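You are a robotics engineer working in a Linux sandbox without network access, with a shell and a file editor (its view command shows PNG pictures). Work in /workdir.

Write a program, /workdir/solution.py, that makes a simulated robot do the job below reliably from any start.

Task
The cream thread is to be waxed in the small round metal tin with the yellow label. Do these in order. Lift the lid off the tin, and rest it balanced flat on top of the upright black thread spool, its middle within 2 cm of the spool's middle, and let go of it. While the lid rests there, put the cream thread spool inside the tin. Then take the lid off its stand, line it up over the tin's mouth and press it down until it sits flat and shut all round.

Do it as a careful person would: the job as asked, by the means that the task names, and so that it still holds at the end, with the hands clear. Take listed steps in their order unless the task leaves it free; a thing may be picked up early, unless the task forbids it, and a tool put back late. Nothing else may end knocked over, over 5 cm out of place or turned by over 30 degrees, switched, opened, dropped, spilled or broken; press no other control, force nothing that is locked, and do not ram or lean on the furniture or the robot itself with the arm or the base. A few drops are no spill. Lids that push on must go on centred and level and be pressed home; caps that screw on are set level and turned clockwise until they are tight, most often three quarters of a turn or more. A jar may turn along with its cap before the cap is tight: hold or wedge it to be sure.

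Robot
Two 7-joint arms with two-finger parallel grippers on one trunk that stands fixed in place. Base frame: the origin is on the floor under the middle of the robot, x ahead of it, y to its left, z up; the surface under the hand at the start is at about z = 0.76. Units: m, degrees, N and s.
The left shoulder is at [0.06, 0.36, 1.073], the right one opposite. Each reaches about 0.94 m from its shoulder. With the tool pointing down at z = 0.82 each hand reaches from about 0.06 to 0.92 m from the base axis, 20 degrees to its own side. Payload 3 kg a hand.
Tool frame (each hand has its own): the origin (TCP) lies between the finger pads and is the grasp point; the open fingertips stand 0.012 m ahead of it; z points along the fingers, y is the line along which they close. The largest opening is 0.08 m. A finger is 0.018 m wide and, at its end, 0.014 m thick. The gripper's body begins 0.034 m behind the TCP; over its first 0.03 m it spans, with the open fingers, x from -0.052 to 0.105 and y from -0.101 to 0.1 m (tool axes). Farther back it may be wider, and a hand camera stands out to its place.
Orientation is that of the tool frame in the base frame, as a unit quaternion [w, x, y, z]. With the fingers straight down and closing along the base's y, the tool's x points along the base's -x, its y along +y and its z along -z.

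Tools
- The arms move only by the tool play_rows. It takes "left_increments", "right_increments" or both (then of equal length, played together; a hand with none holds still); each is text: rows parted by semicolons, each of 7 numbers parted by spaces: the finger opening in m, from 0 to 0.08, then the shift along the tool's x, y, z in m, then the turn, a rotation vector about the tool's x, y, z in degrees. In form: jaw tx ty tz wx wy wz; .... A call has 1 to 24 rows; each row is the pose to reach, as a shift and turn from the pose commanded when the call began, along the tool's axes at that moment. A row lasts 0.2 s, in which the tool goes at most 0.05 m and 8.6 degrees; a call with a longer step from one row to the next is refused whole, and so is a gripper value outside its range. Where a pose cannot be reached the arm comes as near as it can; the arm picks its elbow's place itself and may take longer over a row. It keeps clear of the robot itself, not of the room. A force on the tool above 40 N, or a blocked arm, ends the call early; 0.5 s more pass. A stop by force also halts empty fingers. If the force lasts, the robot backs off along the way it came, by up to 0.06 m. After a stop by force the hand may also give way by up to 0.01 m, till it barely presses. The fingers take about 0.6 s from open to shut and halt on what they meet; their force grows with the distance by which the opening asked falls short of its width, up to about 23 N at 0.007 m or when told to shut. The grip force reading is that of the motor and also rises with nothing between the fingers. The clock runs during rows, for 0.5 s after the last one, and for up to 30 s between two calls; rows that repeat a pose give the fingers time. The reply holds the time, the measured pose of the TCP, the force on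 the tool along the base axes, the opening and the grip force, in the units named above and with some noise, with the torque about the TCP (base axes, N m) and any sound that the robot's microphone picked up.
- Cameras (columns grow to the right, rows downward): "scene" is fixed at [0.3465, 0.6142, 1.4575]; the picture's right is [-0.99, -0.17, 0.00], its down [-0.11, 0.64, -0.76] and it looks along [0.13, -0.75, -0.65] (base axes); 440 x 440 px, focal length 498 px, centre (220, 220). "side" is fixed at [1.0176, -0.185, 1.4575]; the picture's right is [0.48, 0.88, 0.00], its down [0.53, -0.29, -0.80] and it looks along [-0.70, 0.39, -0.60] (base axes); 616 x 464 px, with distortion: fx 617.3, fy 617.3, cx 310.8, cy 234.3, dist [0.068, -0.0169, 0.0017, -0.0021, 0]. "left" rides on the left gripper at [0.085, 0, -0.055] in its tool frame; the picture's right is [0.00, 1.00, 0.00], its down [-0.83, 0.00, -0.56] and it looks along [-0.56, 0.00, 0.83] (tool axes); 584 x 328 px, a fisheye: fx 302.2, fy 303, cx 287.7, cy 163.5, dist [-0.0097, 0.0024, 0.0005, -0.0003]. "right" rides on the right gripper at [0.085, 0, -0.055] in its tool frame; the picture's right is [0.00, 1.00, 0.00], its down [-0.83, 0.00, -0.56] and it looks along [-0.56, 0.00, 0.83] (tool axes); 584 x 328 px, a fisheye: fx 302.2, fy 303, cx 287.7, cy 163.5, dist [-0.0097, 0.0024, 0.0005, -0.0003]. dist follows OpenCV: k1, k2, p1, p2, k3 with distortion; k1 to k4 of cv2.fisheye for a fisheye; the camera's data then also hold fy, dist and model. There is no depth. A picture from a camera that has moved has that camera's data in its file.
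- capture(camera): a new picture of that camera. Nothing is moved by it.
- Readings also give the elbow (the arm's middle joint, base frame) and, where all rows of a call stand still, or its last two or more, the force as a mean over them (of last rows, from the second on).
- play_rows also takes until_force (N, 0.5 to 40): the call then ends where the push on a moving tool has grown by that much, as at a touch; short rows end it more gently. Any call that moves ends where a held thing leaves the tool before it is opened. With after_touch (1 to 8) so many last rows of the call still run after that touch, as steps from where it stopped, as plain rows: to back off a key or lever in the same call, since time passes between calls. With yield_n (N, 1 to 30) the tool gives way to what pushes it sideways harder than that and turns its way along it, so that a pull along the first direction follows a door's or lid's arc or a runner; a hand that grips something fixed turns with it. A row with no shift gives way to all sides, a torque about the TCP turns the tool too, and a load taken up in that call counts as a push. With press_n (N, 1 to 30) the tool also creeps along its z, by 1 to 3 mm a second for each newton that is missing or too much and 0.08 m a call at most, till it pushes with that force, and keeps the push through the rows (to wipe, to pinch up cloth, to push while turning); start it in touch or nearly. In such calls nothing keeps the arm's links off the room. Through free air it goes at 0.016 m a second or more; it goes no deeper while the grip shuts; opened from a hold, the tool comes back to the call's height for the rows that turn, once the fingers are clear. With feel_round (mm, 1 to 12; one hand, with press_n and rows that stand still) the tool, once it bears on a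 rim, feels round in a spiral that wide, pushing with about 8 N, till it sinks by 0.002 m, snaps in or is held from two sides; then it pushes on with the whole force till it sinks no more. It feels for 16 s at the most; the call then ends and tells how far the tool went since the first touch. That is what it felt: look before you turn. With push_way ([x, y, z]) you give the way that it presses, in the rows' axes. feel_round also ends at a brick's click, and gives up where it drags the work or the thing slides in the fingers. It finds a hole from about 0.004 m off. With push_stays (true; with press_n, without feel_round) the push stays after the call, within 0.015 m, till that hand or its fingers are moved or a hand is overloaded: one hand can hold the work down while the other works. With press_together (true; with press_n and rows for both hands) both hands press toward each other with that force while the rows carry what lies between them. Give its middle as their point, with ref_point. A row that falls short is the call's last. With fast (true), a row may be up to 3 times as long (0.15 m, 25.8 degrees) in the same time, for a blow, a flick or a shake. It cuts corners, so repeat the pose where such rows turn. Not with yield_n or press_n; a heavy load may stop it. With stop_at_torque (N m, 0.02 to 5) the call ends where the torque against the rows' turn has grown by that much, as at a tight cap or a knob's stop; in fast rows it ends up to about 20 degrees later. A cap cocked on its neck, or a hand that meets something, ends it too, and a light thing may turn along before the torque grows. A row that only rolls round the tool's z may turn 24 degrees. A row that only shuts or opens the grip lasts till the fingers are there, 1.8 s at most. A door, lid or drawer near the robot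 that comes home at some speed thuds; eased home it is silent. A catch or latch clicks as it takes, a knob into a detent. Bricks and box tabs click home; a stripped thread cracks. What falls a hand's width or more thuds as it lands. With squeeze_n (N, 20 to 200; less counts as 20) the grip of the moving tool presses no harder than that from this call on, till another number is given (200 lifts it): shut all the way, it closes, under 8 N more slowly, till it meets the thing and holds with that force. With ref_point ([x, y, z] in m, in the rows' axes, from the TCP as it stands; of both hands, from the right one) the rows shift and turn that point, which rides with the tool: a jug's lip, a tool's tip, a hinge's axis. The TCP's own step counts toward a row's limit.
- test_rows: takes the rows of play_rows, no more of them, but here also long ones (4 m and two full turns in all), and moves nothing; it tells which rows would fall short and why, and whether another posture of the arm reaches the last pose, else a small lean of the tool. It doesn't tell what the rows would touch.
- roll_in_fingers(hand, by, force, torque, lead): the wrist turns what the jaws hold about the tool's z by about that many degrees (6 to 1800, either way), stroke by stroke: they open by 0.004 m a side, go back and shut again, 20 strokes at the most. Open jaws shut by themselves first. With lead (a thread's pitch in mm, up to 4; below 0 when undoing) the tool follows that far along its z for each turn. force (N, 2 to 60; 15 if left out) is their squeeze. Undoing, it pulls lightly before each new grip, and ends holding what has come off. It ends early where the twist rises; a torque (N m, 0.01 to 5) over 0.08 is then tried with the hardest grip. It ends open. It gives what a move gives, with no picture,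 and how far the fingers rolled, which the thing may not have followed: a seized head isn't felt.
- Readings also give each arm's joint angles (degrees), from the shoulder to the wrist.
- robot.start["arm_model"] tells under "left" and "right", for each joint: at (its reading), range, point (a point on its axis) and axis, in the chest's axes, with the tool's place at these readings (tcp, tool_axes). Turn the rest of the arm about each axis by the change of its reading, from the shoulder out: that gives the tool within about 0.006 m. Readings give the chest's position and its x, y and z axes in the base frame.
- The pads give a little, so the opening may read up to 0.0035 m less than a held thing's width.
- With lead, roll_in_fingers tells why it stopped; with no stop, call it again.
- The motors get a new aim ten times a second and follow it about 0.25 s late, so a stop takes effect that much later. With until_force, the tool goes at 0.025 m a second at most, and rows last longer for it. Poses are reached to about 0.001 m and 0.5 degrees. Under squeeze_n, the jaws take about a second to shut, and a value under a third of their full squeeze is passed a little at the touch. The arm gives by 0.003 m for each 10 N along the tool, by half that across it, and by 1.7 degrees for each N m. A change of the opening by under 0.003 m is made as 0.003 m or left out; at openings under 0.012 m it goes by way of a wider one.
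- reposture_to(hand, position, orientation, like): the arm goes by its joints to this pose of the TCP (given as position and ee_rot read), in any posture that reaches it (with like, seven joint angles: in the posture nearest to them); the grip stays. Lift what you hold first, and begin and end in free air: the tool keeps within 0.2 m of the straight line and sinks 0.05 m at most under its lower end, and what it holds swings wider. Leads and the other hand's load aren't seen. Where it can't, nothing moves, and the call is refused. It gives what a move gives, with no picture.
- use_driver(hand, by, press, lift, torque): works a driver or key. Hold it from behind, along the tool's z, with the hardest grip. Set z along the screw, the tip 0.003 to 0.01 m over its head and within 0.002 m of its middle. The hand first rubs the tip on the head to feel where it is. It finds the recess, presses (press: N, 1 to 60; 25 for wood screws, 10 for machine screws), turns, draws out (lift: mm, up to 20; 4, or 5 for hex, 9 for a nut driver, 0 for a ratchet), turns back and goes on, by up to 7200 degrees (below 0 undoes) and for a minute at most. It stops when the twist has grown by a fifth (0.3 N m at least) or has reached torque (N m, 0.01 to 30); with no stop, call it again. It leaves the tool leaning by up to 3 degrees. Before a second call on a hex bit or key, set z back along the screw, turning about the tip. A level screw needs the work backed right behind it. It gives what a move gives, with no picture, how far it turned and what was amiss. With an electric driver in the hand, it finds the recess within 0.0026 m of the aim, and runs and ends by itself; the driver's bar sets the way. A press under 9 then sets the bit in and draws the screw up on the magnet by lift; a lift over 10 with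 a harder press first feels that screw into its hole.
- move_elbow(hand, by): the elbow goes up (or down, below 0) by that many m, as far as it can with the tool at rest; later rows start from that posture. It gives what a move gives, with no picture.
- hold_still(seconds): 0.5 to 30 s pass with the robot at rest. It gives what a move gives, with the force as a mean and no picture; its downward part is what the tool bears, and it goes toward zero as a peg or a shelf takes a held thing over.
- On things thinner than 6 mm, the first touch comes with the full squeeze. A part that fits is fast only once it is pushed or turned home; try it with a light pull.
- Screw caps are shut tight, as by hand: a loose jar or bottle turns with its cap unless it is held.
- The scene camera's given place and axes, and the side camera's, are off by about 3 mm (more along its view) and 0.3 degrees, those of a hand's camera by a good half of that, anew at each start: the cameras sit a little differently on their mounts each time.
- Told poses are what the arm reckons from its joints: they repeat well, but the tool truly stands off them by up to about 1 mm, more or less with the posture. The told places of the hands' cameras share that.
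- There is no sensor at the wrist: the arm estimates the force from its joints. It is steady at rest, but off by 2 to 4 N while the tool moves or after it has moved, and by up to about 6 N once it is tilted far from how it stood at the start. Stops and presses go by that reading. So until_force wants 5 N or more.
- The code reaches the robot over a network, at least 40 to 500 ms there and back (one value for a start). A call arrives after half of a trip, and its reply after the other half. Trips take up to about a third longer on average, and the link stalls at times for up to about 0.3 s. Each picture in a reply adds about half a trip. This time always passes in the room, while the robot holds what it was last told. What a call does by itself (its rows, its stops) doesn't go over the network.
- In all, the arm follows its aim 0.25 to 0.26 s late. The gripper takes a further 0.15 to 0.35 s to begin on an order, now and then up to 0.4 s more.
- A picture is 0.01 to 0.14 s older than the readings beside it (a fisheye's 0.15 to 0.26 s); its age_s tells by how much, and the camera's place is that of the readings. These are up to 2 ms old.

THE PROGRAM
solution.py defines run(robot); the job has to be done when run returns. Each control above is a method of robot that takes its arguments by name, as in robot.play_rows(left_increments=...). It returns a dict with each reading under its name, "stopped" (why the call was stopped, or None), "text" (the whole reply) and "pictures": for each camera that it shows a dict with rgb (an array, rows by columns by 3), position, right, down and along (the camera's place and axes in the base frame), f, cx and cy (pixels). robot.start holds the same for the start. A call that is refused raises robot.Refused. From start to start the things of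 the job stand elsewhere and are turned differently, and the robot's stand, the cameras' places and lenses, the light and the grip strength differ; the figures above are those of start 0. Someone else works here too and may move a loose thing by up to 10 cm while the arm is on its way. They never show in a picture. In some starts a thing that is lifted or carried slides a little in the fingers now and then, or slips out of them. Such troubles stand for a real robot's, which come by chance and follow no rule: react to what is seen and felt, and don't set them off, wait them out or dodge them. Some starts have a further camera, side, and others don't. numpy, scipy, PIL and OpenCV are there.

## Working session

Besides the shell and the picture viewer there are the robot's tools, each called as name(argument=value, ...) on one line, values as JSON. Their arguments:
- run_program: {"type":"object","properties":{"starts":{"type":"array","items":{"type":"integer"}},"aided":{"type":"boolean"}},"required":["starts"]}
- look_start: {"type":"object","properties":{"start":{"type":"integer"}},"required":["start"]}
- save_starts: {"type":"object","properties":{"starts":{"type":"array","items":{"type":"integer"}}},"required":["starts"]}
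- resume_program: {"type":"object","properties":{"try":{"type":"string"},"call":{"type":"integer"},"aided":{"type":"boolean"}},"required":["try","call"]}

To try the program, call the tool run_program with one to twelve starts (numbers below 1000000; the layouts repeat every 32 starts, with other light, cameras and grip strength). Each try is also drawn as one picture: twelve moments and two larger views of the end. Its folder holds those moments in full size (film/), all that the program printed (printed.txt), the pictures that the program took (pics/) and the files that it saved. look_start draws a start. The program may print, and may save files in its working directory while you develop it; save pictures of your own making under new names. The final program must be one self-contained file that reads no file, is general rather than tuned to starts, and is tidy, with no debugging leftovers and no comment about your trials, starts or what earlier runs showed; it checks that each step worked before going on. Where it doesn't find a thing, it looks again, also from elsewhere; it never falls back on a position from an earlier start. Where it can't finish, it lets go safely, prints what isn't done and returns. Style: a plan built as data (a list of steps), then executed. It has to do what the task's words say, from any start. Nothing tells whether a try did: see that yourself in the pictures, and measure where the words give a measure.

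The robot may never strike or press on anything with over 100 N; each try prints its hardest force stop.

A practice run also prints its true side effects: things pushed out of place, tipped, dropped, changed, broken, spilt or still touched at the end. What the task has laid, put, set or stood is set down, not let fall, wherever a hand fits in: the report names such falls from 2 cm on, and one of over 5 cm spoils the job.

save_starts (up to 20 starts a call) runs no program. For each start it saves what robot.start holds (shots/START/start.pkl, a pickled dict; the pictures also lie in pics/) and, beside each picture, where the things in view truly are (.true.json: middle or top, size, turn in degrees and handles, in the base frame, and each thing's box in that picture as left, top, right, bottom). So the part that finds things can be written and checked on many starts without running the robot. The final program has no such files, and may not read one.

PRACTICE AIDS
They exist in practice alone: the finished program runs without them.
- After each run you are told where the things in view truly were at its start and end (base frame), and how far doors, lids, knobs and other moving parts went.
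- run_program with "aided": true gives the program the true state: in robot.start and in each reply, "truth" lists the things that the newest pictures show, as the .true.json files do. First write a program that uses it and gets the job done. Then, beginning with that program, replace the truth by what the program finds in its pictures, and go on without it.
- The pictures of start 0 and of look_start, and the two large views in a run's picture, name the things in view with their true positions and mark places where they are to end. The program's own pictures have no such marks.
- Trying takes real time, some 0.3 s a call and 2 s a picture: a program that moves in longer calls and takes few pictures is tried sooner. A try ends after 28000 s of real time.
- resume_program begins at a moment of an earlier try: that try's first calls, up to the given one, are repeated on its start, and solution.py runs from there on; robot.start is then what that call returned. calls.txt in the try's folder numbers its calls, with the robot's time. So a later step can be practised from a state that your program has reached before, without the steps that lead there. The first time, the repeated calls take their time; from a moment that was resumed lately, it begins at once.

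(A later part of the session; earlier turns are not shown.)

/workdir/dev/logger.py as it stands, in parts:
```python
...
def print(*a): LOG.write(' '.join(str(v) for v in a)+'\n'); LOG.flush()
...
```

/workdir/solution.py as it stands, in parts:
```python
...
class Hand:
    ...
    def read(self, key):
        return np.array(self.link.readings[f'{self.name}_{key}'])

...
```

```bash
cd /workdir && sh dbuild.sh && python -c "import ast;ast.parse(open('solution.py').read())" && cat dev/logger.py && cat lg.sh res.sh && cat dev/mkinject.py && cat dev/env.py && cat dev/plantest.py
```

```text
import json,sys as _sys
LOG=open('log.txt','w'); REC=open('rec.jsonl','w'); IDS={}; LAST={}
def print(*a): LOG.write(' '.join(str(v) for v in a)+'\n'); LOG.flush()
np.set_printoptions(precision=4,suppress=True,linewidth=200)
def _ident(truth):
    out={}; sp=[t for t in truth if t['name']=='thread spool']
    if not IDS:
        IDS.update(zip(('black','cream'),sp))
    for t in truth:
        if t['name']=='lid': out['lid']=t
        if t['name']=='small wax polish tin': out['tin']=t
    rest=[]
    for t in sp:
        k=[k for k in IDS if k not in out and np.linalg.norm(np.array(IDS[k]['centre'])-t['centre'])<0.006]
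        if k: out[k[0]]=IDS[k[0]]=t
        else: rest.append(t)
    for t in rest:
        if 'brown' not in IDS and t['yaw']==-90: out['brown']=IDS['brown']=t; continue
        k=[k for k in ('cream','black') if k not in out]
        if k:
            k=min(k,key=lambda k:abs((IDS[k]['yaw']-t['yaw']+180)%360-180)*0.002+np.linalg.norm(np.array(IDS[k]['centre'])-t['centre'])); out[k]=IDS[k]=t
    return out
_look=Hand.look
def look(self):
    if not IDS and self.link.robot.start.get('truth'): _ident(self.link.robot.start['truth'])
    v=_look(self); r=self.link.readings
    truth=_ident(r['truth']) if r.get('truth') else {}
    LAST.clear(); LAST.update(truth)
    f=_sys._getframe(1); tags=[]
    while f and f.f_code.co_name!='run': tags.append(f.f_code.co_name); f=f.f_back
    REC.write(json.dumps(dict(hand=self.name,cam=v.told[0].tolist(),tags=tags,fast=self.link.sounds[-1:]!=['pop'],t=r['clock'],gap=self.gap,jaw=self.jaw,pos=self.read('position').tolist(),rot=self.rot.tolist(),mount=None if self.mount is None else list(self.mount),carry=self.load and self.load.name,
        offset=self.load and self.load.offset.tolist(),truth={k:{a:t.get(a) for a in ('centre','tilt','yaw','box','foot_top_z')} for k,t in truth.items()}))+'\n'); REC.flush()
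    return v
Hand.look=look
def _wrap(cls,name,show):
    f=getattr(cls,name)
    def g(self,*a,**k):
        r=f(self,*a,**k); print('   ',name,show(self,a,r)); return r
    setattr(cls,name,g)
def _azl(R): return (round(bearing(-R[:,0])),round(np.degrees(np.arccos(min(1,-R[2,2])))))
def _err(name,p): return (np.round((p-LAST[name]['centre'])[:2]*1000,1) if name in LAST else '')
_wrap(Job,'reach',lambda s,a,r:(r[0].name,[(_azl(x.rot),round(x.cost)) for x in r[1]],'t=%.0f'%s.link.readings['clock']))
_wrap(Job,'hold_plan',lambda s,a,r:(r[0].name,r[2]))
_wrap(Job,'sight',lambda s,a,r:'%s %s %s err %s'%(a[0].name[0],a[1],r,_err(a[1],r)))
_wrap(Job,'calibrate',lambda s,a,r:a[0].mount)
_wrap(Job,'look_for',lambda s,a,r:(a,r))
_wrap(Hand,'touch',lambda s,a,r:r and round(float(r),4))
_wrap(Hand,'set_jaw',lambda s,a,r:(a,r,s.link.sounds))
_follow=Job.follow_lid
def follow(s,h,v):
    b=h.load.offset; _follow(s,h,v)
    print('    held: grip %s seen %s true %s'%(b*1000,h.load.offset*1000 if h.load.offset is not b else None,'lid' in LAST and ((1000*h.rot.T@(LAST['lid']['centre']+0.002*UP-h.read('position'))).round(1),LAST['lid']['tilt'])))
Job.follow_lid=follow
_call=Link.call
def call(self,control,**k):
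    r=_call(self,control,**k)
    f=_sys._getframe(2).f_code.co_name
    if r.get('stopped') and _sys._getframe(3).f_code.co_name!='touch' and f!='touch': print('    STOP',r['stopped'][:90])
    if 'thud' in r['text']: print('    THUD',f)
    if f=='press_lid': print('    press',[(r[h+'_position'][2],r[h+'_force'][2]) for h in HANDS if r[h+'_position'][2]<0.9],self.sounds)
    return r
Link.call=call

TR=open('trace.txt','w')
_move=Hand.move
def move(self,position=None,rot=None,*a,**k):
    goal=self.position if position is None else np.asarray(position)
    r=_move(self,position,rot,*a,**k); f=_sys._getframe(1); tags=[]
    while f and len(tags)<3 and f.f_code.co_name!='run':
        if f.f_code.co_name not in('g','go'): tags.append(f.f_code.co_name)
        f=f.f_back
    R=Rotation.from_quat(np.roll(self.read('ee_rot'), -1)).as_matrix()
    TR.write('%.1f %s %s %s miss %s %.1f q %s F %s gap %.4f %s\n'%(self.link.readings['clock'],self.name[0],'/'.join(tags[:2]),goal,((self.read('position')-goal)*1000).round(1),angle_between(R,self.rot),self.read('joint angles').round(),self.read('force').round(),self.gap,'STOP' if r else '')); TR.flush()
    return r
Hand.move=move

_lay=Job.sight
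def _sight(s,h,n,*a):
    r=_lay(s,h,n,*a)
    if _sys._getframe(1).f_code.co_name=='lay_lid' and n=='lid' and 'lid' in LAST and 'tin' in LAST:
        print('    laid: seen %s true %s'%(((r-_sys._getframe(1).f_locals['top'])[:2]*1000).round(1),((np.array(LAST['lid']['centre'])-LAST['tin']['centre'])[:2]*1000).round(1)))
    return r
Job.sight=_sight
n=${1:-$(ls -d runs/* | tail -1 | sed 's/runs\///;s/_.*//')}; for d in runs/${n}_*; do echo "== $d"; grep -v 'as much as was asked' $d/log.txt | grep -vE "${2:-^    [a-z]}" | sed 's/^done: .*/./;s/the commanded pose.*//' | tr '\n' ' ' | sed 's/  */ /g' | cut -c1-1200; echo; tail -3 $d/printed.txt; done
n=${1:-$(ls -d runs/* | tail -1 | sed 's/runs\///;s/_.*//')}; for d in runs/${n}_*; do echo -n "${d#runs/} "; grep "held:\|laid:" $d/log.txt | sed 's/.*seen \[\(.*\)\] true (array(\[\(.*\)\]), \(.*\))/H[\2 t\3]/;s/.*laid: seen \(.*\) true \(.*\)/L\1\2/' | tr -d '\n' | sed 's/  */ /g'; echo; done
import sys,glob,json
T={}
for s in range(20):
    for f in sorted(glob.glob(f'shots/{s}/**/*.true.json',recursive=True)):
        t=json.load(open(f)); t=t if isinstance(t,list) else t['things']
        for x in t:
            if x['name']=='small wax polish tin': T[s]=x['centre'][:2]
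s=open('dev/inject.py').read().replace('TINS={}','TINS=%r'%T).replace('FAULTS={}','FAULTS='+sys.argv[1])
open('/tmp/inject.py','w').write(s); print(T)
import sys,time; sys.path.insert(0,'dev'); from data import *
def src(*names):
    return ''.join(open('src/'+n+'.py').read() for n in names)
np.set_printoptions(precision=3,suppress=True,linewidth=170)
def top(r,k):
    t=r['truth'].get(k)
    if t is None or t['tilt']>8: return None
    c=np.array(t['centre'],float); c[2]+={'tin':0.036,'lid':0.002}.get(k,0.022); return c
exec(open('dev/env.py').read()); exec(src('a_head','b_arm','c_hand','d0_view','d_see','e_job'))
import pickle
if len(sys.argv)>1: Arm.MOST_BENT=np.radians(float(sys.argv[1]))
class R: pass
def azl(R): return (round(bearing(-R[:,0])),round(np.degrees(np.arccos(min(1,-R[2,2])))))
def layout(s):
    r=R(); r.start=pickle.load(open(f'shots/{s}/start.pkl','rb')); job=Job(r); sp=[]
    for f in sorted(glob.glob(f'shots/{s}/**/*.true.json',recursive=True)):
        t=json.load(open(f)); t=t if isinstance(t,list) else t['things']
        for x in t:
            c=np.array(x['centre'])
            if x['name']=='lid': job.places['lid']=at(c,.8354); job.places['tin']=at(c,.831)
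            if x['name']=='thread spool':
                if x['yaw']==-90: job.places['brown']=at(c,.803)
                elif all(distance(c,p)>.01 for p in sp): sp.append(at(c,.803))
    sp.sort(key=lambda p:-p[1]); job.places['black'],job.places['cream']=sp
    return job
if __name__=='__main__':
  job=layout(0)
  for h in job.hands:
    print(h.name,np.degrees(h.arm.limits[3]),'park',[(p,None if q is None else np.degrees(q).round()) for p in (PARKED,[.38,.5,1.08],[.4,.52,1.08]) for q in [h.arm.posture(np.array(p)*[1,h.side,1],orientation(0))]])
    for lane in SWEEP_LANES:
        for x,lean in SWEEP_STATIONS:
            q=h.arm.posture(np.array([x,h.side*lane,SWEEP_Z]),orientation(0,lean)); print(lane,x,None if q is None else np.degrees(q).round())
  for s in range(20):
    job=layout(s); out=[]; t=time.time()
    def f(*stops):
        try: h,st=job.reach(*stops); out.append(h.name[0]+str([azl(x.rot) for x in st]).replace(' ','')+'%.0f/%.0f'%(max(x.cost for x in st),max(np.degrees(x.q[3]) for x in st))); h.mount=0
        except Setback: out.append('NONE')
    f(job.top_stop())
    try: h,p,az,*qs=job.hold_plan(); out.append('hold %s %d %.0f %.0f'%(h.name[0],az,np.degrees(qs[0][3]),np.degrees(qs[1][3])))
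    except Setback: out.append('NOHOLD')
    f(job.lid_stop('tin'),job.lid_stop('black')); job.places['lid']=job.places['black']+LID_H*UP
    f(Stop(job.places['cream'],.794,.052,('cream',)),job.mouth_stop()); del job.places['cream']
    f(job.lid_stop('black'),job.lid_stop('tin'))
    print(s,job.places['tin'][:2],*out,'%.1fs'%(time.time()-t))
```

run_program(starts=[64,67,68,69,70,71,72,73,74,76,77,78], aided=true)

```text
start 64: the program ran to its end; ended at 285 s after 207 calls; force stops 0; side effects: none; picture: runs/036_start64/film.png
truly, at the start (base frame, m): small wax polish tin middle [0.462, 0.019, 0.795], turned -79.0 degrees; lid middle [0.462, 0.019, 0.833], turned -79.0 degrees; thread spool middle [0.451, 0.139, 0.781], turned 149.0 degrees; thread spool middle [0.457, -0.058, 0.781], turned -164.0 degrees; thread spool middle [0.39, 0.35, 0.781], turned -90.0 degrees; vice jaw middle [0.62, -0.318, 0.815], slid to 0.0 (shut 0.0, open 0.012); waste quill stub middle [0.562, -0.178, 0.766], turned -105.0 degrees; tin scrap dish middle [0.58, -0.17, 0.772], turned -90.0 degrees; waste quill stub middle [0.574, -0.162, 0.766], turned -93.0 degrees; waste quill stub middle [0.586, -0.178, 0.766], turned -81.0 degrees; waste quill stub middle [0.598, -0.162, 0.766], turned -69.0 degrees; white soaking dish middle [0.595, -0.03, 0.78], turned -90.0 degrees; vice screw middle [0.62, -0.397, 0.812], turned to 0.0 degrees (shut 0.0, open 1440.0); barred wing feather middle [0.669, 0.336, 0.764], turned -21.0 degrees; white goose feather middle [0.68, 0.154, 0.77], turned -1.0 degrees; long feather tray middle [0.68, 0.115, 0.77], turned -90.0 degrees
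truly, at the end (base frame, m): small wax polish tin middle [0.462, 0.019, 0.795], turned -79.0 degrees; lid middle [0.462, 0.019, 0.833], turned -95.0 degrees; thread spool middle [0.451, 0.139, 0.781], turned 149.0 degrees; thread spool middle [0.461, 0.019, 0.785], turned -157.0 degrees; thread spool middle [0.39, 0.35, 0.781], turned -90.0 degrees; vice screw middle [0.62, -0.397, 0.812], turned to 0.0 degrees (shut 0.0, open 1440.0); dark grey feather middle [0.583, 0.44, 0.763], turned 65.0 degrees; thick quill rail middle [0.631, 0.485, 0.762], turned -112.0 degrees; vice jaw middle [0.62, -0.318, 0.815], slid to 0.0 (shut 0.0, open 0.012); small spotted feather middle [0.66, 0.475, 0.763], turned 6.0 degrees; pencil middle [0.625, 0.725, 0.764], turned 3.0 degrees; straight long quill middle [0.68, 0.452, 0.763], turned 2.0 degrees; pointed clear quill tube middle [0.69, 0.518, 0.762], turned -92.0 degrees
truly, parts that move: vice jaw slides from 0 (shut) to 12 (open) mm: 0 at the start, 0 to 0 on the way, 0 at the end; vice screw turns from 0 (shut) to 1440 (open) degrees: 0 at the start, 0 to 0 on the way, 0 at the end

start 67: the program ran to its end; ended at 242 s after 192 calls; force stops 0; side effects: none; picture: runs/036_start67/film.png
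truly, at the start (base frame, m): small wax polish tin middle [0.373, -0.031, 0.795], turned 86.0 degrees; lid middle [0.373, -0.031, 0.833], turned 86.0 degrees; thread spool middle [0.489, 0.133, 0.781], turned -133.0 degrees; thread spool middle [0.468, -0.15, 0.781], turned 6.0 degrees; vice jaw middle [0.62, -0.368, 0.815], slid to 0.0 (shut 0.0, open 0.012); white goose feather middle [0.68, 0.104, 0.77], turned -1.0 degrees; tin scrap dish middle [0.58, -0.22, 0.772], turned -90.0 degrees; waste quill stub middle [0.586, -0.228, 0.766], turned -81.0 degrees; waste quill stub middle [0.598, -0.212, 0.766], turned -69.0 degrees; waste quill stub middle [0.574, -0.212, 0.766], turned -93.0 degrees; waste quill stub middle [0.562, -0.228, 0.766], turned -105.0 degrees; barred wing feather middle [0.669, 0.286, 0.764], turned -21.0 degrees; barred tail feather middle [0.684, 0.063, 0.77], turned 0.0 degrees; sanding block middle [0.705, -0.16, 0.776], turned -80.0 degrees; long feather tray middle [0.68, 0.065, 0.77], turned -90.0 degrees; wooden stirring stick middle [0.695, -0.265, 0.761], turned -98.0 degrees
truly, at the end (base frame, m): small wax polish tin middle [0.373, -0.031, 0.795], turned 86.0 degrees; lid middle [0.373, -0.031, 0.833], turned 88.0 degrees; thread spool middle [0.489, 0.133, 0.781], turned -133.0 degrees; thread spool middle [0.372, -0.031, 0.785], turned 6.0 degrees; vice screw middle [0.62, -0.447, 0.812], turned to 0.0 degrees (shut 0.0, open 1440.0); thread spool middle [0.39, 0.3, 0.781], turned -90.0 degrees; vice jaw middle [0.62, -0.368, 0.815], slid to 0.0 (shut 0.0, open 0.012); dark grey feather middle [0.583, 0.39, 0.763], turned 65.0 degrees; thick quill rail middle [0.631, 0.435, 0.762], turned -112.0 degrees; pencil middle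 [0.625, 0.675, 0.764], turned 3.0 degrees; small spotted feather middle [0.66, 0.425, 0.763], turned 6.0 degrees
truly, parts that move: vice jaw slides from 0 (shut) to 12 (open) mm: 0 at the start, 0 to 0 on the way, 0 at the end; vice screw turns from 0 (shut) to 1440 (open) degrees: 0 at the start, 0 to 0 on the way, 0 at the end

start 68: the program ran to its end; ended at 270 s after 200 calls; force stops 0; side effects: none; picture: runs/036_start68/film.png
truly, at the start (base frame, m): small wax polish tin middle [0.44, 0.01, 0.795], turned -179.0 degrees; lid middle [0.44, 0.01, 0.833], turned -179.0 degrees; thread spool middle [0.654, 0.167, 0.781], turned -104.0 degrees; thread spool middle [0.562, -0.132, 0.781], turned -9.0 degrees; tin scrap dish middle [0.73, -0.22, 0.772], turned -90.0 degrees; vice jaw middle [0.77, -0.368, 0.815], slid to 0.0 (shut 0.0, open 0.012); thread spool middle [0.54, 0.3, 0.781], turned -90.0 degrees; white soaking dish middle [0.745, -0.08, 0.78], turned -90.0 degrees; vice screw middle [0.77, -0.447, 0.812], turned to 0.0 degrees (shut 0.0, open 1440.0); wooden stirring stick middle [0.845, -0.265, 0.761], turned -98.0 degrees; sanding block middle [0.855, -0.16, 0.776], turned -80.0 degrees; dark grey feather middle [0.733, 0.39, 0.763], turned 65.0 degrees; barred wing feather middle [0.819, 0.286, 0.764], turned -21.0 degrees; thick quill rail middle [0.781, 0.435, 0.762], turned -112.0 degrees; tan downy feather middle [0.846, 0.312, 0.764], turned -12.0 degrees; straight long quill middle [0.83, 0.402, 0.763], turned 2.0 degrees
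truly, at the end (base frame, m): small wax polish tin middle [0.44, 0.006, 0.795], turned -177.0 degrees; lid middle [0.44, 0.006, 0.833], turned -177.0 degrees; thread spool middle [0.654, 0.167, 0.781], turned -104.0 degrees; thread spool middle [0.439, 0.0, 0.785], turned -9.0 degrees; thread spool middle [0.54, 0.3, 0.781], turned -90.0 degrees
truly, parts that move: vice jaw slides from 0 (shut) to 12 (open) mm: 0 at the start, 0 to 0 on the way, 0 at the end; vice screw turns from 0 (shut) to 1440 (open) degrees: 0 at the start, 0 to 0 on the way, 0 at the end

start 69: the program ran to its end; ended at 297 s after 192 calls; force stops 0; side effects: none; picture: runs/036_start69/film.png
truly, at the start (base frame, m): small wax polish tin middle [0.419, -0.105, 0.795], turned -47.0 degrees; lid middle [0.419, -0.105, 0.833], turned -47.0 degrees; thread spool middle [0.368, 0.053, 0.781], turned -98.0 degrees; thread spool middle [0.409, -0.239, 0.781], turned -76.0 degrees; white goose feather middle [0.63, 0.054, 0.77], turned -1.0 degrees; barred tail feather middle [0.634, 0.013, 0.77], turned 0.0 degrees; long feather tray middle [0.63, 0.015, 0.77], turned -90.0 degrees; black-tipped feather middle [0.638, -0.026, 0.769], turned 1.0 degrees; vice jaw middle [0.57, -0.418, 0.815], slid to 0.0 (shut 0.0, open 0.012); art brush middle [0.67, -0.08, 0.765], turned -2.0 degrees; vice screw middle [0.57, -0.497, 0.812], turned to 0.0 degrees (shut 0.0, open 1440.0); barred wing feather middle [0.619, 0.236, 0.764], turned -21.0 degrees; brown stain pot middle [0.77, -0.12, 0.781], turned -90.0 degrees; tiny grey feather middle [0.687, 0.226, 0.76], turned 52.0 degrees; small pointed feather middle [0.708, 0.229, 0.761], turned -127.0 degrees; speckled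 pheasant feather middle [0.641, 0.247, 0.763], turned -11.0 degrees
truly, at the end (base frame, m): small wax polish tin middle [0.419, -0.106, 0.795], turned -48.0 degrees; lid middle [0.419, -0.106, 0.833], turned -48.0 degrees; thread spool middle [0.368, 0.053, 0.781], turned -98.0 degrees; thread spool middle [0.42, -0.106, 0.785], turned -31.0 degrees; vice screw middle [0.57, -0.497, 0.812], turned to 0.0 degrees (shut 0.0, open 1440.0); vice jaw middle [0.57, -0.418, 0.815], slid to 0.0 (shut 0.0, open 0.012); pencil middle [0.575, 0.625, 0.764], turned 3.0 degrees; dark grey feather middle [0.532, 0.34, 0.763], turned 65.0 degrees; plywood gluing jig middle [0.545, 0.735, 0.765], turned -90.0 degrees; thick quill rail middle [0.581, 0.385, 0.762], turned -112.0 degrees; thread spool middle [0.34, 0.25, 0.781], turned -90.0 degrees; pointed clear quill tube middle [0.64, 0.418, 0.762], turned -92.0 degrees; waste quill stub middle [0.512, -0.278, 0.766], turned -105.0 degrees; small spotted feather middle [0.61, 0.375, 0.763], turned 6.0 degrees; waste quill stub middle [0.536, -0.278, 0.766], turned -81.0 degrees; tin scrap dish middle [0.53, -0.27, 0.772], turned -90.0 degrees
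truly, parts that move: vice jaw slides from 0 (shut) to 12 (open) mm: 0 at the start, 0 to 0 on the way, 0 at the end; vice screw turns from 0 (shut) to 1440 (open) degrees: 0 at the start, 0 to 0 on the way, 0 at the end

start 70: the program ran to its end; ended at 328 s after 218 calls; force stops 0; side effects: none; picture: runs/036_start70/film.png
truly, at the start (base frame, m): small wax polish tin middle [0.412, 0.071, 0.795], turned -17.0 degrees; lid middle [0.412, 0.071, 0.833], turned -17.0 degrees; thread spool middle [0.372, 0.26, 0.781], turned -115.0 degrees; thread spool middle [0.36, -0.078, 0.781], turned 108.0 degrees; sanding disc middle [0.782, -0.25, 0.835], turned to 0.0 degrees (shut 0.0, open 360.0); barred wing feather middle [0.619, 0.336, 0.764], turned -21.0 degrees; tan downy feather middle [0.646, 0.362, 0.764], turned -12.0 degrees; sanding block middle [0.655, -0.11, 0.776], turned -80.0 degrees; speckled pheasant feather middle [0.641, 0.347, 0.763], turned -11.0 degrees; dark grey feather middle [0.533, 0.44, 0.763], turned 65.0 degrees; straight long quill middle [0.63, 0.452, 0.763], turned 2.0 degrees; grey goose feather middle [0.677, 0.361, 0.762], turned 39.0 degrees; short quill rail middle [0.657, 0.43, 0.762], turned -92.0 degrees; thick quill rail middle [0.581, 0.485, 0.762], turned -112.0 degrees; small spotted feather middle [0.61, 0.475, 0.763], turned 6.0 degrees; brown stain pot middle [0.77, -0.02, 0.781], turned -90.0 degrees
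truly, at the end (base frame, m): small wax polish tin middle [0.412, 0.072, 0.795], turned -17.0 degrees; lid middle [0.412, 0.072, 0.833], turned -12.0 degrees; thread spool middle [0.372, 0.26, 0.781], turned -115.0 degrees; thread spool middle [0.413, 0.07, 0.785], turned 113.0 degrees; thread spool middle [0.34, 0.35, 0.781], turned -90.0 degrees; vice screw middle [0.57, -0.397, 0.812], turned to 0.0 degrees (shut 0.0, open 1440.0); dark grey feather middle [0.533, 0.44, 0.763], turned 65.0 degrees; thick quill rail middle [0.581, 0.485, 0.762], turned -112.0 degrees; vice jaw middle [0.57, -0.318, 0.815], slid to 0.0 (shut 0.0, open 0.012); small spotted feather middle [0.61, 0.475, 0.763], turned 6.0 degrees; straight long quill middle [0.63, 0.452, 0.763], turned 2.0 degrees; pointed clear quill tube middle [0.64, 0.518, 0.762], turned -92.0 degrees; pencil middle [0.575, 0.725, 0.764], turned 3.0 degrees; curved long quill middle [0.65, 0.491, 0.762], turned -4.0 degrees; thin clear quill tube middle [0.642, 0.449, 0.761], turned -54.0 degrees; short quill rail middle [0.657, 0.43, 0.762], turned -92.0 degrees
truly, parts that move: sanding disc turns from 0 (shut) to 360 (open) degrees: 0 at the start, 0 to 0 on the way, 0 at the end; vice screw turns from 0 (shut) to 1440 (open) degrees: 0 at the start, 0 to 0 on the way, 0 at the end; vice jaw slides from 0 (shut) to 12 (open) mm: 0 at the start, 0 to 0 on the way, 0 at the end

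start 71: the program ran to its end; ended at 276 s after 219 calls; force stops 0; side effects: none; picture: runs/036_start71/film.png
truly, at the start (base frame, m): small wax polish tin middle [0.437, -0.074, 0.795], turned -6.0 degrees; lid middle [0.437, -0.074, 0.833], turned -6.0 degrees; thread spool middle [0.413, 0.157, 0.781], turned -46.0 degrees; thread spool middle [0.388, -0.264, 0.781], turned 2.0 degrees; vice jaw middle [0.57, -0.368, 0.815], slid to 0.0 (shut 0.0, open 0.012); vice screw middle [0.57, -0.447, 0.812], turned to 0.0 degrees (shut 0.0, open 1440.0); white goose feather middle [0.63, 0.104, 0.77], turned -1.0 degrees; barred tail feather middle [0.634, 0.063, 0.77], turned 0.0 degrees; long feather tray middle [0.63, 0.065, 0.77], turned -90.0 degrees; waste quill stub middle [0.512, -0.228, 0.766], turned -105.0 degrees; tin scrap dish middle [0.53, -0.22, 0.772], turned -90.0 degrees; black-tipped feather middle [0.638, 0.024, 0.769], turned 1.0 degrees; waste quill stub middle [0.536, -0.228, 0.766], turned -81.0 degrees; waste quill stub middle [0.524, -0.212, 0.766], turned -93.0 degrees; waste quill stub middle [0.548, -0.212, 0.766], turned -69.0 degrees; white soaking dish middle [0.545, -0.08, 0.78], turned -90.0 degrees
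truly, at the end (base frame, m): small wax polish tin middle [0.438, -0.076, 0.795], turned -5.0 degrees; lid middle [0.438, -0.076, 0.833], turned -6.0 degrees; thread spool middle [0.413, 0.157, 0.781], turned -46.0 degrees; thread spool middle [0.438, -0.076, 0.785], turned 3.0 degrees; vice screw middle [0.57, -0.447, 0.812], turned to 0.0 degrees (shut 0.0, open 1440.0); vice jaw middle [0.57, -0.368, 0.815], slid to 0.0 (shut 0.0, open 0.012); dark grey feather middle [0.532, 0.39, 0.763], turned 65.0 degrees; thread spool middle [0.34, 0.3, 0.781], turned -90.0 degrees; thick quill rail middle [0.581, 0.435, 0.762], turned -112.0 degrees; pencil middle [0.575, 0.675, 0.764], turned 3.0 degrees; small spotted feather middle [0.61, 0.425, 0.763], turned 6.0 degrees; pointed clear quill tube middle [0.64, 0.468, 0.762], turned -92.0 degrees; straight long quill middle [0.63, 0.402, 0.763], turned 2.0 degrees; curved long quill middle [0.65, 0.441, 0.762], turned -4.0 degrees; plywood gluing jig middle [0.545, 0.785, 0.765], turned -90.0 degrees; thin clear quill tube middle [0.642, 0.399, 0.761], turned -54.0 degrees
truly, parts that move: vice jaw slides from 0 (shut) to 12 (open) mm: 0 at the start, 0 to 0 on the way, 0 at the end; vice screw turns from 0 (shut) to 1440 (open) degrees: 0 at the start, 0 to 0 on the way, 0 at the end; sanding disc turns from 0 (shut) to 360 (open) degrees: 0 at the start, 0 to 0 on the way, 0 at the end

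start 72: the program ran to its end; ended at 283 s after 213 calls; force stops 0; side effects: none; picture: runs/036_start72/film.png
truly, at the start (base frame, m): small wax polish tin middle [0.36, -0.011, 0.795], turned -163.0 degrees; lid middle [0.36, -0.011, 0.833], turned -163.0 degrees; thread spool middle [0.428, 0.218, 0.781], turned -17.0 degrees; thread spool middle [0.466, -0.179, 0.781], turned 106.0 degrees; waste quill stub middle [0.562, -0.228, 0.766], turned -105.0 degrees; tin scrap dish middle [0.58, -0.22, 0.772], turned -90.0 degrees; barred wing feather middle [0.669, 0.286, 0.764], turned -21.0 degrees; waste quill stub middle [0.574, -0.212, 0.766], turned -93.0 degrees; vice jaw middle [0.62, -0.368, 0.815], slid to 0.0 (shut 0.0, open 0.012); waste quill stub middle [0.586, -0.228, 0.766], turned -81.0 degrees; tan downy feather middle [0.696, 0.312, 0.764], turned -12.0 degrees; waste quill stub middle [0.598, -0.212, 0.766], turned -69.0 degrees; speckled pheasant feather middle [0.691, 0.297, 0.763], turned -11.0 degrees; dark grey feather middle [0.583, 0.39, 0.763], turned 65.0 degrees; grey goose feather middle [0.727, 0.311, 0.762], turned 39.0 degrees; straight long quill middle [0.68, 0.402, 0.763], turned 2.0 degrees
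truly, at the end (base frame, m): small wax polish tin middle [0.36, -0.011, 0.795], turned -163.0 degrees; lid middle [0.36, -0.011, 0.833], turned -163.0 degrees; thread spool middle [0.428, 0.218, 0.781], turned -17.0 degrees; thread spool middle [0.359, -0.011, 0.785], turned 106.0 degrees; vice screw middle [0.62, -0.447, 0.812], turned to 0.0 degrees (shut 0.0, open 1440.0); thread spool middle [0.39, 0.3, 0.781], turned -90.0 degrees; vice jaw middle [0.62, -0.368, 0.815], slid to 0.0 (shut 0.0, open 0.012); dark grey feather middle [0.583, 0.39, 0.763], turned 65.0 degrees; thick quill rail middle [0.631, 0.435, 0.762], turned -112.0 degrees; pencil middle [0.625, 0.675, 0.764], turned 3.0 degrees; small spotted feather middle [0.66, 0.425, 0.763], turned 6.0 degrees; pointed clear quill tube middle [0.69, 0.468, 0.762], turned -92.0 degrees
truly, parts that move: vice jaw slides from 0 (shut) to 12 (open) mm: 0 at the start, 0 to 0 on the way, 0 at the end; vice screw turns from 0 (shut) to 1440 (open) degrees: 0 at the start, 0 to 0 on the way, 0 at the end

start 73: the program ran to its end; ended at 290 s after 229 calls; force stops 0; side effects: none; picture: runs/036_start73/film.png
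truly, at the start (base frame, m): small wax polish tin middle [0.428, 0.003, 0.795], turned -12.0 degrees; lid middle [0.428, 0.003, 0.833], turned -12.0 degrees; thread spool middle [0.371, 0.184, 0.781], turned -42.0 degrees; thread spool middle [0.43, -0.163, 0.781], turned -16.0 degrees; sanding disc middle [0.782, -0.3, 0.835], turned to 0.0 degrees (shut 0.0, open 360.0); sanding block middle [0.655, -0.16, 0.776], turned -80.0 degrees; vice jaw middle [0.57, -0.368, 0.815], slid to 0.0 (shut 0.0, open 0.012); wooden stirring stick middle [0.645, -0.265, 0.761], turned -98.0 degrees; waste quill stub middle [0.548, -0.212, 0.766], turned -69.0 degrees; tin scrap dish middle [0.53, -0.22, 0.772], turned -90.0 degrees; waste quill stub middle [0.536, -0.228, 0.766], turned -81.0 degrees; barred wing feather middle [0.619, 0.286, 0.764], turned -21.0 degrees; waste quill stub middle [0.524, -0.212, 0.766], turned -93.0 degrees; thread spool middle [0.34, 0.3, 0.781], turned -90.0 degrees; waste quill stub middle [0.512, -0.228, 0.766], turned -105.0 degrees; tan downy feather middle [0.646, 0.312, 0.764], turned -12.0 degrees
truly, at the end (base frame, m): small wax polish tin middle [0.428, 0.002, 0.795], turned -12.0 degrees; lid middle [0.428, 0.002, 0.833], turned -3.0 degrees; thread spool middle [0.371, 0.184, 0.781], turned -42.0 degrees; thread spool middle [0.427, 0.002, 0.785], turned -16.0 degrees; vice screw middle [0.57, -0.447, 0.812], turned to 0.0 degrees (shut 0.0, open 1440.0); vice jaw middle [0.57, -0.368, 0.815], slid to 0.0 (shut 0.0, open 0.012); dark grey feather middle [0.533, 0.39, 0.763], turned 65.0 degrees; thread spool middle [0.34, 0.3, 0.781], turned -90.0 degrees; thick quill rail middle [0.581, 0.435, 0.762], turned -112.0 degrees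; pencil middle [0.575, 0.675, 0.764], turned 3.0 degrees; small spotted feather middle [0.61, 0.425, 0.763], turned 6.0 degrees; pointed clear quill tube middle [0.64, 0.468, 0.762], turned -92.0 degrees; straight long quill middle [0.63, 0.402, 0.763], turned 2.0 degrees; curved long quill middle [0.65, 0.441, 0.762], turned -4.0 degrees; thin clear quill tube middle [0.642, 0.399, 0.761], turned -54.0 degrees
truly, parts that move: sanding disc turns from 0 (shut) to 360 (open) degrees: 0 at the start, 0 to 0 on the way, 0 at the end; vice jaw slides from 0 (shut) to 12 (open) mm: 0 at the start, 0 to 0 on the way, 0 at the end; vice screw turns from 0 (shut) to 1440 (open) degrees: 0 at the start, 0 to 0 on the way, 0 at the end

start 74: the program ran to its end; ended at 298 s after 219 calls; force stops 0; side effects: none; picture: runs/036_start74/film.png
truly, at the start (base frame, m): small wax polish tin middle [0.309, -0.057, 0.795], turned -169.0 degrees; lid middle [0.309, -0.057, 0.833], turned -169.0 degrees; thread spool middle [0.357, 0.161, 0.781], turned 100.0 degrees; thread spool middle [0.397, -0.01, 0.781], turned 45.0 degrees; barred wing feather middle [0.619, 0.236, 0.764], turned -21.0 degrees; tan downy feather middle [0.645, 0.262, 0.764], turned -12.0 degrees; speckled pheasant feather middle [0.641, 0.247, 0.763], turned -11.0 degrees; grey goose feather middle [0.677, 0.261, 0.762], turned 39.0 degrees; dark grey feather middle [0.532, 0.34, 0.763], turned 65.0 degrees; white goose feather middle [0.63, 0.054, 0.77], turned -1.0 degrees; straight long quill middle [0.63, 0.352, 0.763], turned 2.0 degrees; grey down feather middle [0.697, 0.273, 0.764], turned -51.0 degrees; small pointed feather middle [0.708, 0.229, 0.761],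 turned -127.0 degrees; short quill rail middle [0.657, 0.33, 0.762], turned -92.0 degrees; thread spool middle [0.34, 0.25, 0.781], turned -90.0 degrees; small rust feather middle [0.709, 0.249, 0.76], turned -41.0 degrees
truly, at the end (base frame, m): small wax polish tin middle [0.311, -0.056, 0.795], turned -169.0 degrees; lid middle [0.311, -0.056, 0.833], turned 101.0 degrees; thread spool middle [0.357, 0.161, 0.781], turned 100.0 degrees; thread spool middle [0.311, -0.056, 0.785], turned 36.0 degrees; vice screw middle [0.57, -0.497, 0.812], turned to 0.0 degrees (shut 0.0, open 1440.0); vice jaw middle [0.57, -0.418, 0.815], slid to 0.0 (shut 0.0, open 0.012); pencil middle [0.575, 0.625, 0.764], turned 3.0 degrees; dark grey feather middle [0.532, 0.34, 0.763], turned 65.0 degrees; plywood gluing jig middle [0.545, 0.735, 0.765], turned -90.0 degrees; thick quill rail middle [0.581, 0.385, 0.762], turned -112.0 degrees; thread spool middle [0.34, 0.25, 0.781], turned -90.0 degrees; small spotted feather middle [0.61, 0.375, 0.763], turned 6.0 degrees; tin scrap dish middle [0.53, -0.27, 0.772], turned -90.0 degrees; curved long quill middle [0.65, 0.391, 0.762], turned -4.0 degrees; straight long quill middle [0.63, 0.352, 0.763], turned 2.0 degrees
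truly, parts that move: vice screw turns from 0 (shut) to 1440 (open) degrees: 0 at the start, 0 to 0 on the way, 0 at the end; vice jaw slides from 0 (shut) to 12 (open) mm: 0 at the start, 0 to 0 on the way, 0 at the end

start 76: the program ran to its end; ended at 301 s after 206 calls; force stops 0; side effects: none; picture: runs/036_start76/film.png
truly, at the start (base frame, m): small wax polish tin middle [0.292, 0.008, 0.795], turned 70.0 degrees; lid middle [0.292, 0.008, 0.833], turned 70.0 degrees; thread spool middle [0.497, 0.14, 0.781], turned 160.0 degrees; thread spool middle [0.441, 0.039, 0.781], turned -150.0 degrees; vice jaw middle [0.62, -0.318, 0.815], slid to 0.0 (shut 0.0, open 0.012); thread spool middle [0.39, 0.35, 0.781], turned -90.0 degrees; vice screw middle [0.62, -0.397, 0.812], turned to 0.0 degrees (shut 0.0, open 1440.0); tin scrap dish middle [0.58, -0.17, 0.772], turned -90.0 degrees; waste quill stub middle [0.598, -0.162, 0.766], turned -69.0 degrees; wooden stirring stick middle [0.695, -0.215, 0.761], turned -98.0 degrees; sanding disc middle [0.832, -0.25, 0.835], turned to 0.0 degrees (shut 0.0, open 360.0); sanding block middle [0.705, -0.11, 0.776], turned -80.0 degrees; barred wing feather middle [0.669, 0.336, 0.764], turned -21.0 degrees; dark grey feather middle [0.583, 0.44, 0.763], turned 65.0 degrees; white soaking dish middle [0.595, -0.03, 0.78], turned -90.0 degrees; tan downy feather middle [0.696, 0.362, 0.764], turned -12.0 degrees
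truly, at the end (base frame, m): small wax polish tin middle [0.292, 0.01, 0.795], turned 70.0 degrees; lid middle [0.292, 0.01, 0.833], turned 70.0 degrees; thread spool middle [0.497, 0.14, 0.781], turned 160.0 degrees; thread spool middle [0.292, 0.01, 0.785], turned -153.0 degrees; thread spool middle [0.39, 0.35, 0.781], turned -90.0 degrees; dark grey feather middle [0.583, 0.44, 0.763], turned 65.0 degrees; vice screw middle [0.62, -0.397, 0.812], turned to 0.0 degrees (shut 0.0, open 1440.0); vice jaw middle [0.62, -0.318, 0.815], slid to 0.0 (shut 0.0, open 0.012); small spotted feather middle [0.66, 0.475, 0.763], turned 6.0 degrees; pencil middle [0.625, 0.725, 0.764], turned 3.0 degrees; straight long quill middle [0.68, 0.452, 0.763], turned 2.0 degrees
truly, parts that move: vice jaw slides from 0 (shut) to 12 (open) mm: 0 at the start, 0 to 0 on the way, 0 at the end; vice screw turns from 0 (shut) to 1440 (open) degrees: 0 at the start, 0 to 0 on the way, 0 at the end; sanding disc turns from 0 (shut) to 360 (open) degrees: 0 at the start, 0 to 0 on the way, 0 at the end

start 77: the program ran to its end; ended at 256 s after 206 calls; force stops 0; side effects: none; picture: runs/036_start77/film.png
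truly, at the start (base frame, m): small wax polish tin middle [0.315, -0.095, 0.795], turned 45.0 degrees; lid middle [0.315, -0.095, 0.833], turned 45.0 degrees; thread spool middle [0.415, 0.201, 0.781], turned 87.0 degrees; thread spool middle [0.443, -0.116, 0.781], turned -165.0 degrees; vice jaw middle [0.62, -0.368, 0.815], slid to 0.0 (shut 0.0, open 0.012); vice screw middle [0.62, -0.447, 0.812], turned to 0.0 degrees (shut 0.0, open 1440.0); waste quill stub middle [0.586, -0.228, 0.766], turned -81.0 degrees; tin scrap dish middle [0.58, -0.22, 0.772], turned -90.0 degrees; waste quill stub middle [0.562, -0.228, 0.766], turned -105.0 degrees; waste quill stub middle [0.598, -0.212, 0.766], turned -69.0 degrees; waste quill stub middle [0.574, -0.212, 0.766], turned -93.0 degrees; wooden stirring stick middle [0.695, -0.265, 0.761], turned -98.0 degrees; sanding disc middle [0.832, -0.3, 0.835], turned to 0.0 degrees (shut 0.0, open 360.0); sanding block middle [0.705, -0.16, 0.776], turned -80.0 degrees; white soaking dish middle [0.595, -0.08, 0.78], turned -90.0 degrees; barred wing feather middle [0.669, 0.286, 0.764], turned -21.0 degrees
truly, at the end (base frame, m): small wax polish tin middle [0.314, -0.093, 0.795], turned 45.0 degrees; lid middle [0.314, -0.093, 0.833], turned 135.0 degrees; thread spool middle [0.415, 0.201, 0.781], turned 87.0 degrees; thread spool middle [0.313, -0.093, 0.785], turned -165.0 degrees; vice screw middle [0.62, -0.447, 0.812], turned to 0.0 degrees (shut 0.0, open 1440.0); thread spool middle [0.39, 0.3, 0.781], turned -90.0 degrees; vice jaw middle [0.62, -0.368, 0.815], slid to 0.0 (shut 0.0, open 0.012); dark grey feather middle [0.583, 0.39, 0.763], turned 65.0 degrees; thick quill rail middle [0.631, 0.435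, 0.762], turned -112.0 degrees; pencil middle [0.625, 0.675, 0.764], turned 3.0 degrees; small spotted feather middle [0.66, 0.425, 0.763], turned 6.0 degrees
truly, parts that move: vice jaw slides from 0 (shut) to 12 (open) mm: 0 at the start, 0 to 0 on the way, 0 at the end; vice screw turns from 0 (shut) to 1440 (open) degrees: 0 at the start, 0 to 0 on the way, 0 at the end; sanding disc turns from 0 (shut) to 360 (open) degrees: 0 at the start, 0 to 0 on the way, 0 at the end

start 78: the program ran to its end; ended at 273 s after 219 calls; force stops 0; side effects: none; picture: runs/036_start78/film.png
truly, at the start (base frame, m): small wax polish tin middle [0.438, -0.073, 0.795], turned -48.0 degrees; lid middle [0.438, -0.073, 0.833], turned -48.0 degrees; thread spool middle [0.453, 0.267, 0.781], turned 114.0 degrees; thread spool middle [0.453, -0.219, 0.781], turned -94.0 degrees; vice jaw middle [0.62, -0.368, 0.815], slid to 0.0 (shut 0.0, open 0.012); tin scrap dish middle [0.58, -0.22, 0.772], turned -90.0 degrees; white goose feather middle [0.68, 0.104, 0.77], turned -1.0 degrees; barred tail feather middle [0.684, 0.063, 0.77], turned 0.0 degrees; long feather tray middle [0.68, 0.065, 0.77], turned -90.0 degrees; white soaking dish middle [0.595, -0.08, 0.78], turned -90.0 degrees; black-tipped feather middle [0.688, 0.024, 0.769], turned 1.0 degrees; thread spool middle [0.39, 0.3, 0.781], turned -90.0 degrees; vice screw middle [0.62, -0.447, 0.812], turned to 0.0 degrees (shut 0.0, open 1440.0); barred wing feather middle [0.669, 0.286, 0.764], turned -21.0 degrees; art brush middle [0.72, -0.03, 0.765], turned -2.0 degrees; speckled pheasant feather middle [0.691, 0.297, 0.763], turned -11.0 degrees
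truly, at the end (base frame, m): small wax polish tin middle [0.438, -0.074, 0.795], turned -48.0 degrees; lid middle [0.438, -0.074, 0.833], turned -46.0 degrees; thread spool middle [0.453, 0.267, 0.781], turned 114.0 degrees; thread spool middle [0.438, -0.075, 0.785], turned -94.0 degrees; vice screw middle [0.62, -0.447, 0.812], turned to 0.0 degrees (shut 0.0, open 1440.0); thread spool middle [0.39, 0.3, 0.781], turned -90.0 degrees; vice jaw middle [0.62, -0.368, 0.815], slid to 0.0 (shut 0.0, open 0.012); dark grey feather middle [0.582, 0.39, 0.763], turned 65.0 degrees; thick quill rail middle [0.631, 0.435, 0.762], turned -112.0 degrees; pencil middle [0.625, 0.675, 0.764], turned 3.0 degrees; small spotted feather middle [0.66, 0.425, 0.763], turned 6.0 degrees; pointed clear quill tube middle [0.69, 0.468, 0.762], turned -92.0 degrees
truly, parts that move: vice jaw slides from 0 (shut) to 12 (open) mm: 0 at the start, 0 to 0 on the way, 0 at the end; vice screw turns from 0 (shut) to 1440 (open) degrees: 0 at the start, 0 to 0 on the way, 0 at the end; sanding disc turns from 0 (shut) to 360 (open) degrees: 0 at the start, 0 to 0 on the way, 0 at the end
```

```bash
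cd /workdir && sh lg.sh 036 | grep -v '^$' | cut -c1-400; sh res.sh 036; cp -r src src_036
```

```text
== runs/036_start64
. . . put the cream spool in the tin: the cream has moved . . . . 
== runs/036_start67
. . . . . . . 
== runs/036_start68
. . . . . . . 
== runs/036_start69
. . . . . . . 
== runs/036_start70
. . . . . . . 
== runs/036_start71
. . . . . . . 
== runs/036_start72
. . . . . . . 
== runs/036_start73
. . . put the cream spool in the tin: the cream spool is not in the grip put the cream spool in the tin: the cream has moved . . . . 
== runs/036_start74
. . . put the cream spool in the tin: the cream has moved . . . . 
== runs/036_start76
. . . . . . . 
== runs/036_start77
. . . . . . . 
== runs/036_start78
. . . . . . . 
036_start64 H[1.9, 0.2, 7.8 t0]H[1.2, 0.2, 7.6 t0]H[ 2.1, -0.2, 5.3 t0]L[ 0.1 -0.6][-1. 0.]
036_start67 H[ 0.6, -0.1, 7.3 t0]H[ 0. , -0.4, 6.5 t0]H[0.9, 0.2, 3.7 t1]L[ 0.6 -0.5][0. 0.]
036_start68 H[-0.1, -0.1, 7.9 t0]H[-0.2, 0.3, 7.1 t0]H[ 0.5, -0.1, 3.8 t0]L[ 0.2 -0.3][0. 0.]
036_start69 H[-0.9, -0.4, 7.9 t0]H[-0.3, -0.5, 7.8 t0]H[-0.1, 0.3, 4.1 t0]L[ 0.2 -0.4][0. 0.]
036_start70 H[1.2, 0.5, 6.2 t0]H[1.2, 1. , 5.8 t0]H[0.2, 0.7, 3.3 t0]L[ 0.1 -0.8][0. 0.]
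036_start71 H[-0.1, 0.1, 7.1 t0]H[0.7, 0.6, 7.9 t0]H[-0.1, 0.2, 4.5 t1]L[-0.1 -0.6][0. 0.]
036_start72 H[-0.1, 1.5, 6.9 t0]H[0.7, 1.3, 6.6 t0]H[-0.8, 0.5, 3.4 t0]L[ 0.2 -0.6][0. 0.]
036_start73 H[ 0.1, -0.5, 8.3 t0]H[ 0.5, -0.5, 8.5 t0]H[ 2.5, -0.3, 5.4 t0]L[ 0.2 -0.5][0. 0.]
036_start74 H[ 0.5, -0.2, 6.8 t0]H[0.4, 0.4, 7.4 t0]H[ 0.2, -0.2, 4. t1]L[-0.4 -0.3][0. 0.]
036_start76 H[-0.9, 0.1, 6.3 t0]H[-1.7, -0.4, 6.3 t0]H[-2.1, -0.3, 4.7 t0]L[-0.1 -0. ][-1. 0.]
036_start77 H[ 4.8, -0.4, 8.9 t0]H[5. , 0.6, 8.2 t0]H[ 0.8, -0. , 4.4 t0]L[ 0.3 -0.5][0. 0.]
036_start78 H[-0.6, -0.5, 7.6 t1]H[-0.9, -0.6, 7.7 t0]H[ 0.1, -0. , 4. t1]L[-0. -0.5][0. 0.]
```

```bash
cd /workdir && cat dev/data.py dev/pics.py dev/inject.py; python - <<'E'
exec(open('dev/env.py').read())
for run in ['033_start36','034_start37','035_start19','035_start65','035_start10','034_start38']:
    R=[json.loads(l) for l in open(f'runs/{run}/rec.jsonl')]
    bad=[r for r in R if 'lid' in r['truth'] and r['truth']['lid']['tilt']>10]
    print(run,len(R),len(bad),bad[0]['t'],bad[0]['truth']['lid'],{k:v['centre'] for k,v in bad[0]['truth'].items()})
E
```

```text
import json,glob,os,cv2,numpy as np
def load(run):
    recs=[json.loads(l) for l in open(run+'/rec.jsonl')]
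    files=sorted((f for f in glob.glob(run+'/pics/*.json') if not os.path.basename(f).startswith('000_') and not f.endswith('true.json')),key=lambda f:int(os.path.basename(f).split('_')[0]))
    out=[]
    for r,f in zip(recs,files):
        p=json.load(open(f)); 
        assert np.allclose(p['position'],r['cam'],atol=2e-4),(f,)
        p['rgb']=cv2.imread(f[:-5]+'.png')[...,::-1].copy(); r['file']=f[:-5]+'.png'; r['pic']=p; r['run']=os.path.basename(run); out.append(r)
    return out
def runs(*pats): return [r for p in pats for r in sorted(glob.glob('runs/'+p+'_*')) if os.path.exists(r+'/rec.jsonl')]
def sheet(ims,cols,out,scale=1):
    ims=[cv2.resize(i,None,fx=scale,fy=scale,interpolation=cv2.INTER_AREA if scale<1 else cv2.INTER_CUBIC) for i in ims]
    h=max(i.shape[0] for i in ims); w=max(i.shape[1] for i in ims); rows=(len(ims)+cols-1)//cols
    S=np.zeros((rows*h,cols*w,3),np.uint8)
    for k,i in enumerate(ims): S[k//cols*h:k//cols*h+i.shape[0],k%cols*w:k%cols*w+i.shape[1]]=np.clip(np.nan_to_num(i),0,255)
    cv2.imwrite(out,S[...,::-1])
exec(open('dev/env.py').read()); exec(src('a_head','d0_view','d_see'))
ims=[]
for spec in sys.argv[1:]:
  run,a,b=spec.split(':')
  for r in [r for r in load('runs/'+run) if float(a)<=r['t']<=float(b)]:
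    v=View(r['pic'],None if r.get('mount') is None else np.array(r['mount'])); f=find_things(v,.76,r['fast']); im=r['pic']['rgb'].copy()
    if 'cream' not in f:
        l=find_lying_spool(v,.76)
        if l: f['lying']=l[0]
    for k,p in f.items():
        u=v.project(p); cv2.putText(im,k,(int(u[0])+8,int(u[1])),0,0.45,(0,255,0))
    cv2.putText(im,'%.0f %s %s'%(r['t'],os.path.basename(r['file']),r['tags'][-2]if len(r['tags'])>1 else ''),(5,15),0,0.5,(0,255,255)); ims.append(im)
    print('%.0f'%r['t'],r['file'][5:],list(f),{k:round(v.slant(np.array(t['centre']))) for k,t in r['truth'].items()})
sheet(ims[:12],3,'m.png',0.85)

TINS={}
FAULTS={}
_run=run
def run(robot):
    global LEANS
    tin=[t for t in robot.start['truth'] if t['name']=='small wax polish tin'][0]['centre']
    layout=min(TINS,key=lambda k:distance(TINS[k],tin)); fault=FAULTS.get(layout,('none',)); print('FAULT',layout,fault)
    if fault[0]=='lean': LEANS=tuple(l for l in LEANS if l>=fault[1])
    if fault[0]=='drop':
        _,name,where,share,tilt=fault; state={'done':False}; go=Hand.go
        def bad(self,position=None,rot=None,**k):
            if not state['done'] and self.load and self.load.name==name and _sys._getframe(1).f_code.co_name==where and distance(position,self.position)>0.02:
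                state['done']=True; r0=self.rot
                self.move(self.position+share*(position-self.position),r0@Rotation.from_euler('y',tilt,degrees=True).as_matrix())
                self.move(jaw=min(.08,self.gap+.012),dwell=2); self.move(rot=r0); self.move(jaw=0.0,dwell=1); print('DROPPED')
            return go(self,position,rot,**k)
        Hand.go=bad
    _run(robot)
033_start36 84 60 246.1 {'centre': [0.613, 0.133, 0.762], 'tilt': 180, 'yaw': 76.0, 'box': None, 'foot_top_z': [0.76, 0.763]} {'tin': [0.44, 0.008, 0.795], 'lid': [0.613, 0.133, 0.762], 'black': [0.657, 0.17, 0.781], 'cream': [0.439, 0.006, 0.785], 'brown': [0.54, 0.3, 0.781]}
034_start37 85 60 259.3 {'centre': [0.425, 0.07, 0.762], 'tilt': 180, 'yaw': 53.0, 'box': None, 'foot_top_z': [0.76, 0.763]} {'tin': [0.419, -0.106, 0.795], 'lid': [0.425, 0.07, 0.762], 'black': [0.368, 0.053, 0.781], 'cream': [0.418, -0.106, 0.785]}
035_start19 57 27 258.3 {'centre': [0.763, -0.003, 0.762], 'tilt': 180, 'yaw': 145.0, 'box': None, 'foot_top_z': [0.76, 0.763]} {'tin': [0.707, -0.077, 0.795], 'lid': [0.763, -0.003, 0.762], 'black': [0.847, 0.085, 0.781], 'cream': [0.823, -0.131, 0.781], 'brown': [0.79, 0.25, 0.781]}
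035_start65 46 27 226.8 {'centre': [0.282, -0.172, 0.762], 'tilt': 180, 'yaw': -129.0, 'box': None, 'foot_top_z': [0.76, 0.763]} {'tin': [0.366, -0.224, 0.795], 'lid': [0.282, -0.172, 0.762], 'black': [0.357, 0.024, 0.781], 'cream': [0.45, -0.117, 0.781]}
035_start10 91 60 356.2 {'centre': [0.463, -0.06, 0.771], 'tilt': 161, 'yaw': 7.0, 'box': None, 'foot_top_z': [0.756, 0.785]} {'tin': [0.328, -0.056, 0.795], 'lid': [0.463, -0.06, 0.771], 'black': [0.357, 0.161, 0.781], 'cream': [0.327, -0.057, 0.785]}
034_start38 78 60 132.3 {'centre': [0.389, 0.257, 0.792], 'tilt': 60, 'yaw': -16.0, 'box': None, 'foot_top_z': [0.757, 0.826]} {'tin': [0.412, 0.072, 0.795], 'lid': [0.389, 0.257, 0.792], 'black': [0.368, 0.26, 0.781], 'cream': [0.36, -0.078, 0.781], 'brown': [0.34, 0.35, 0.781]}
```

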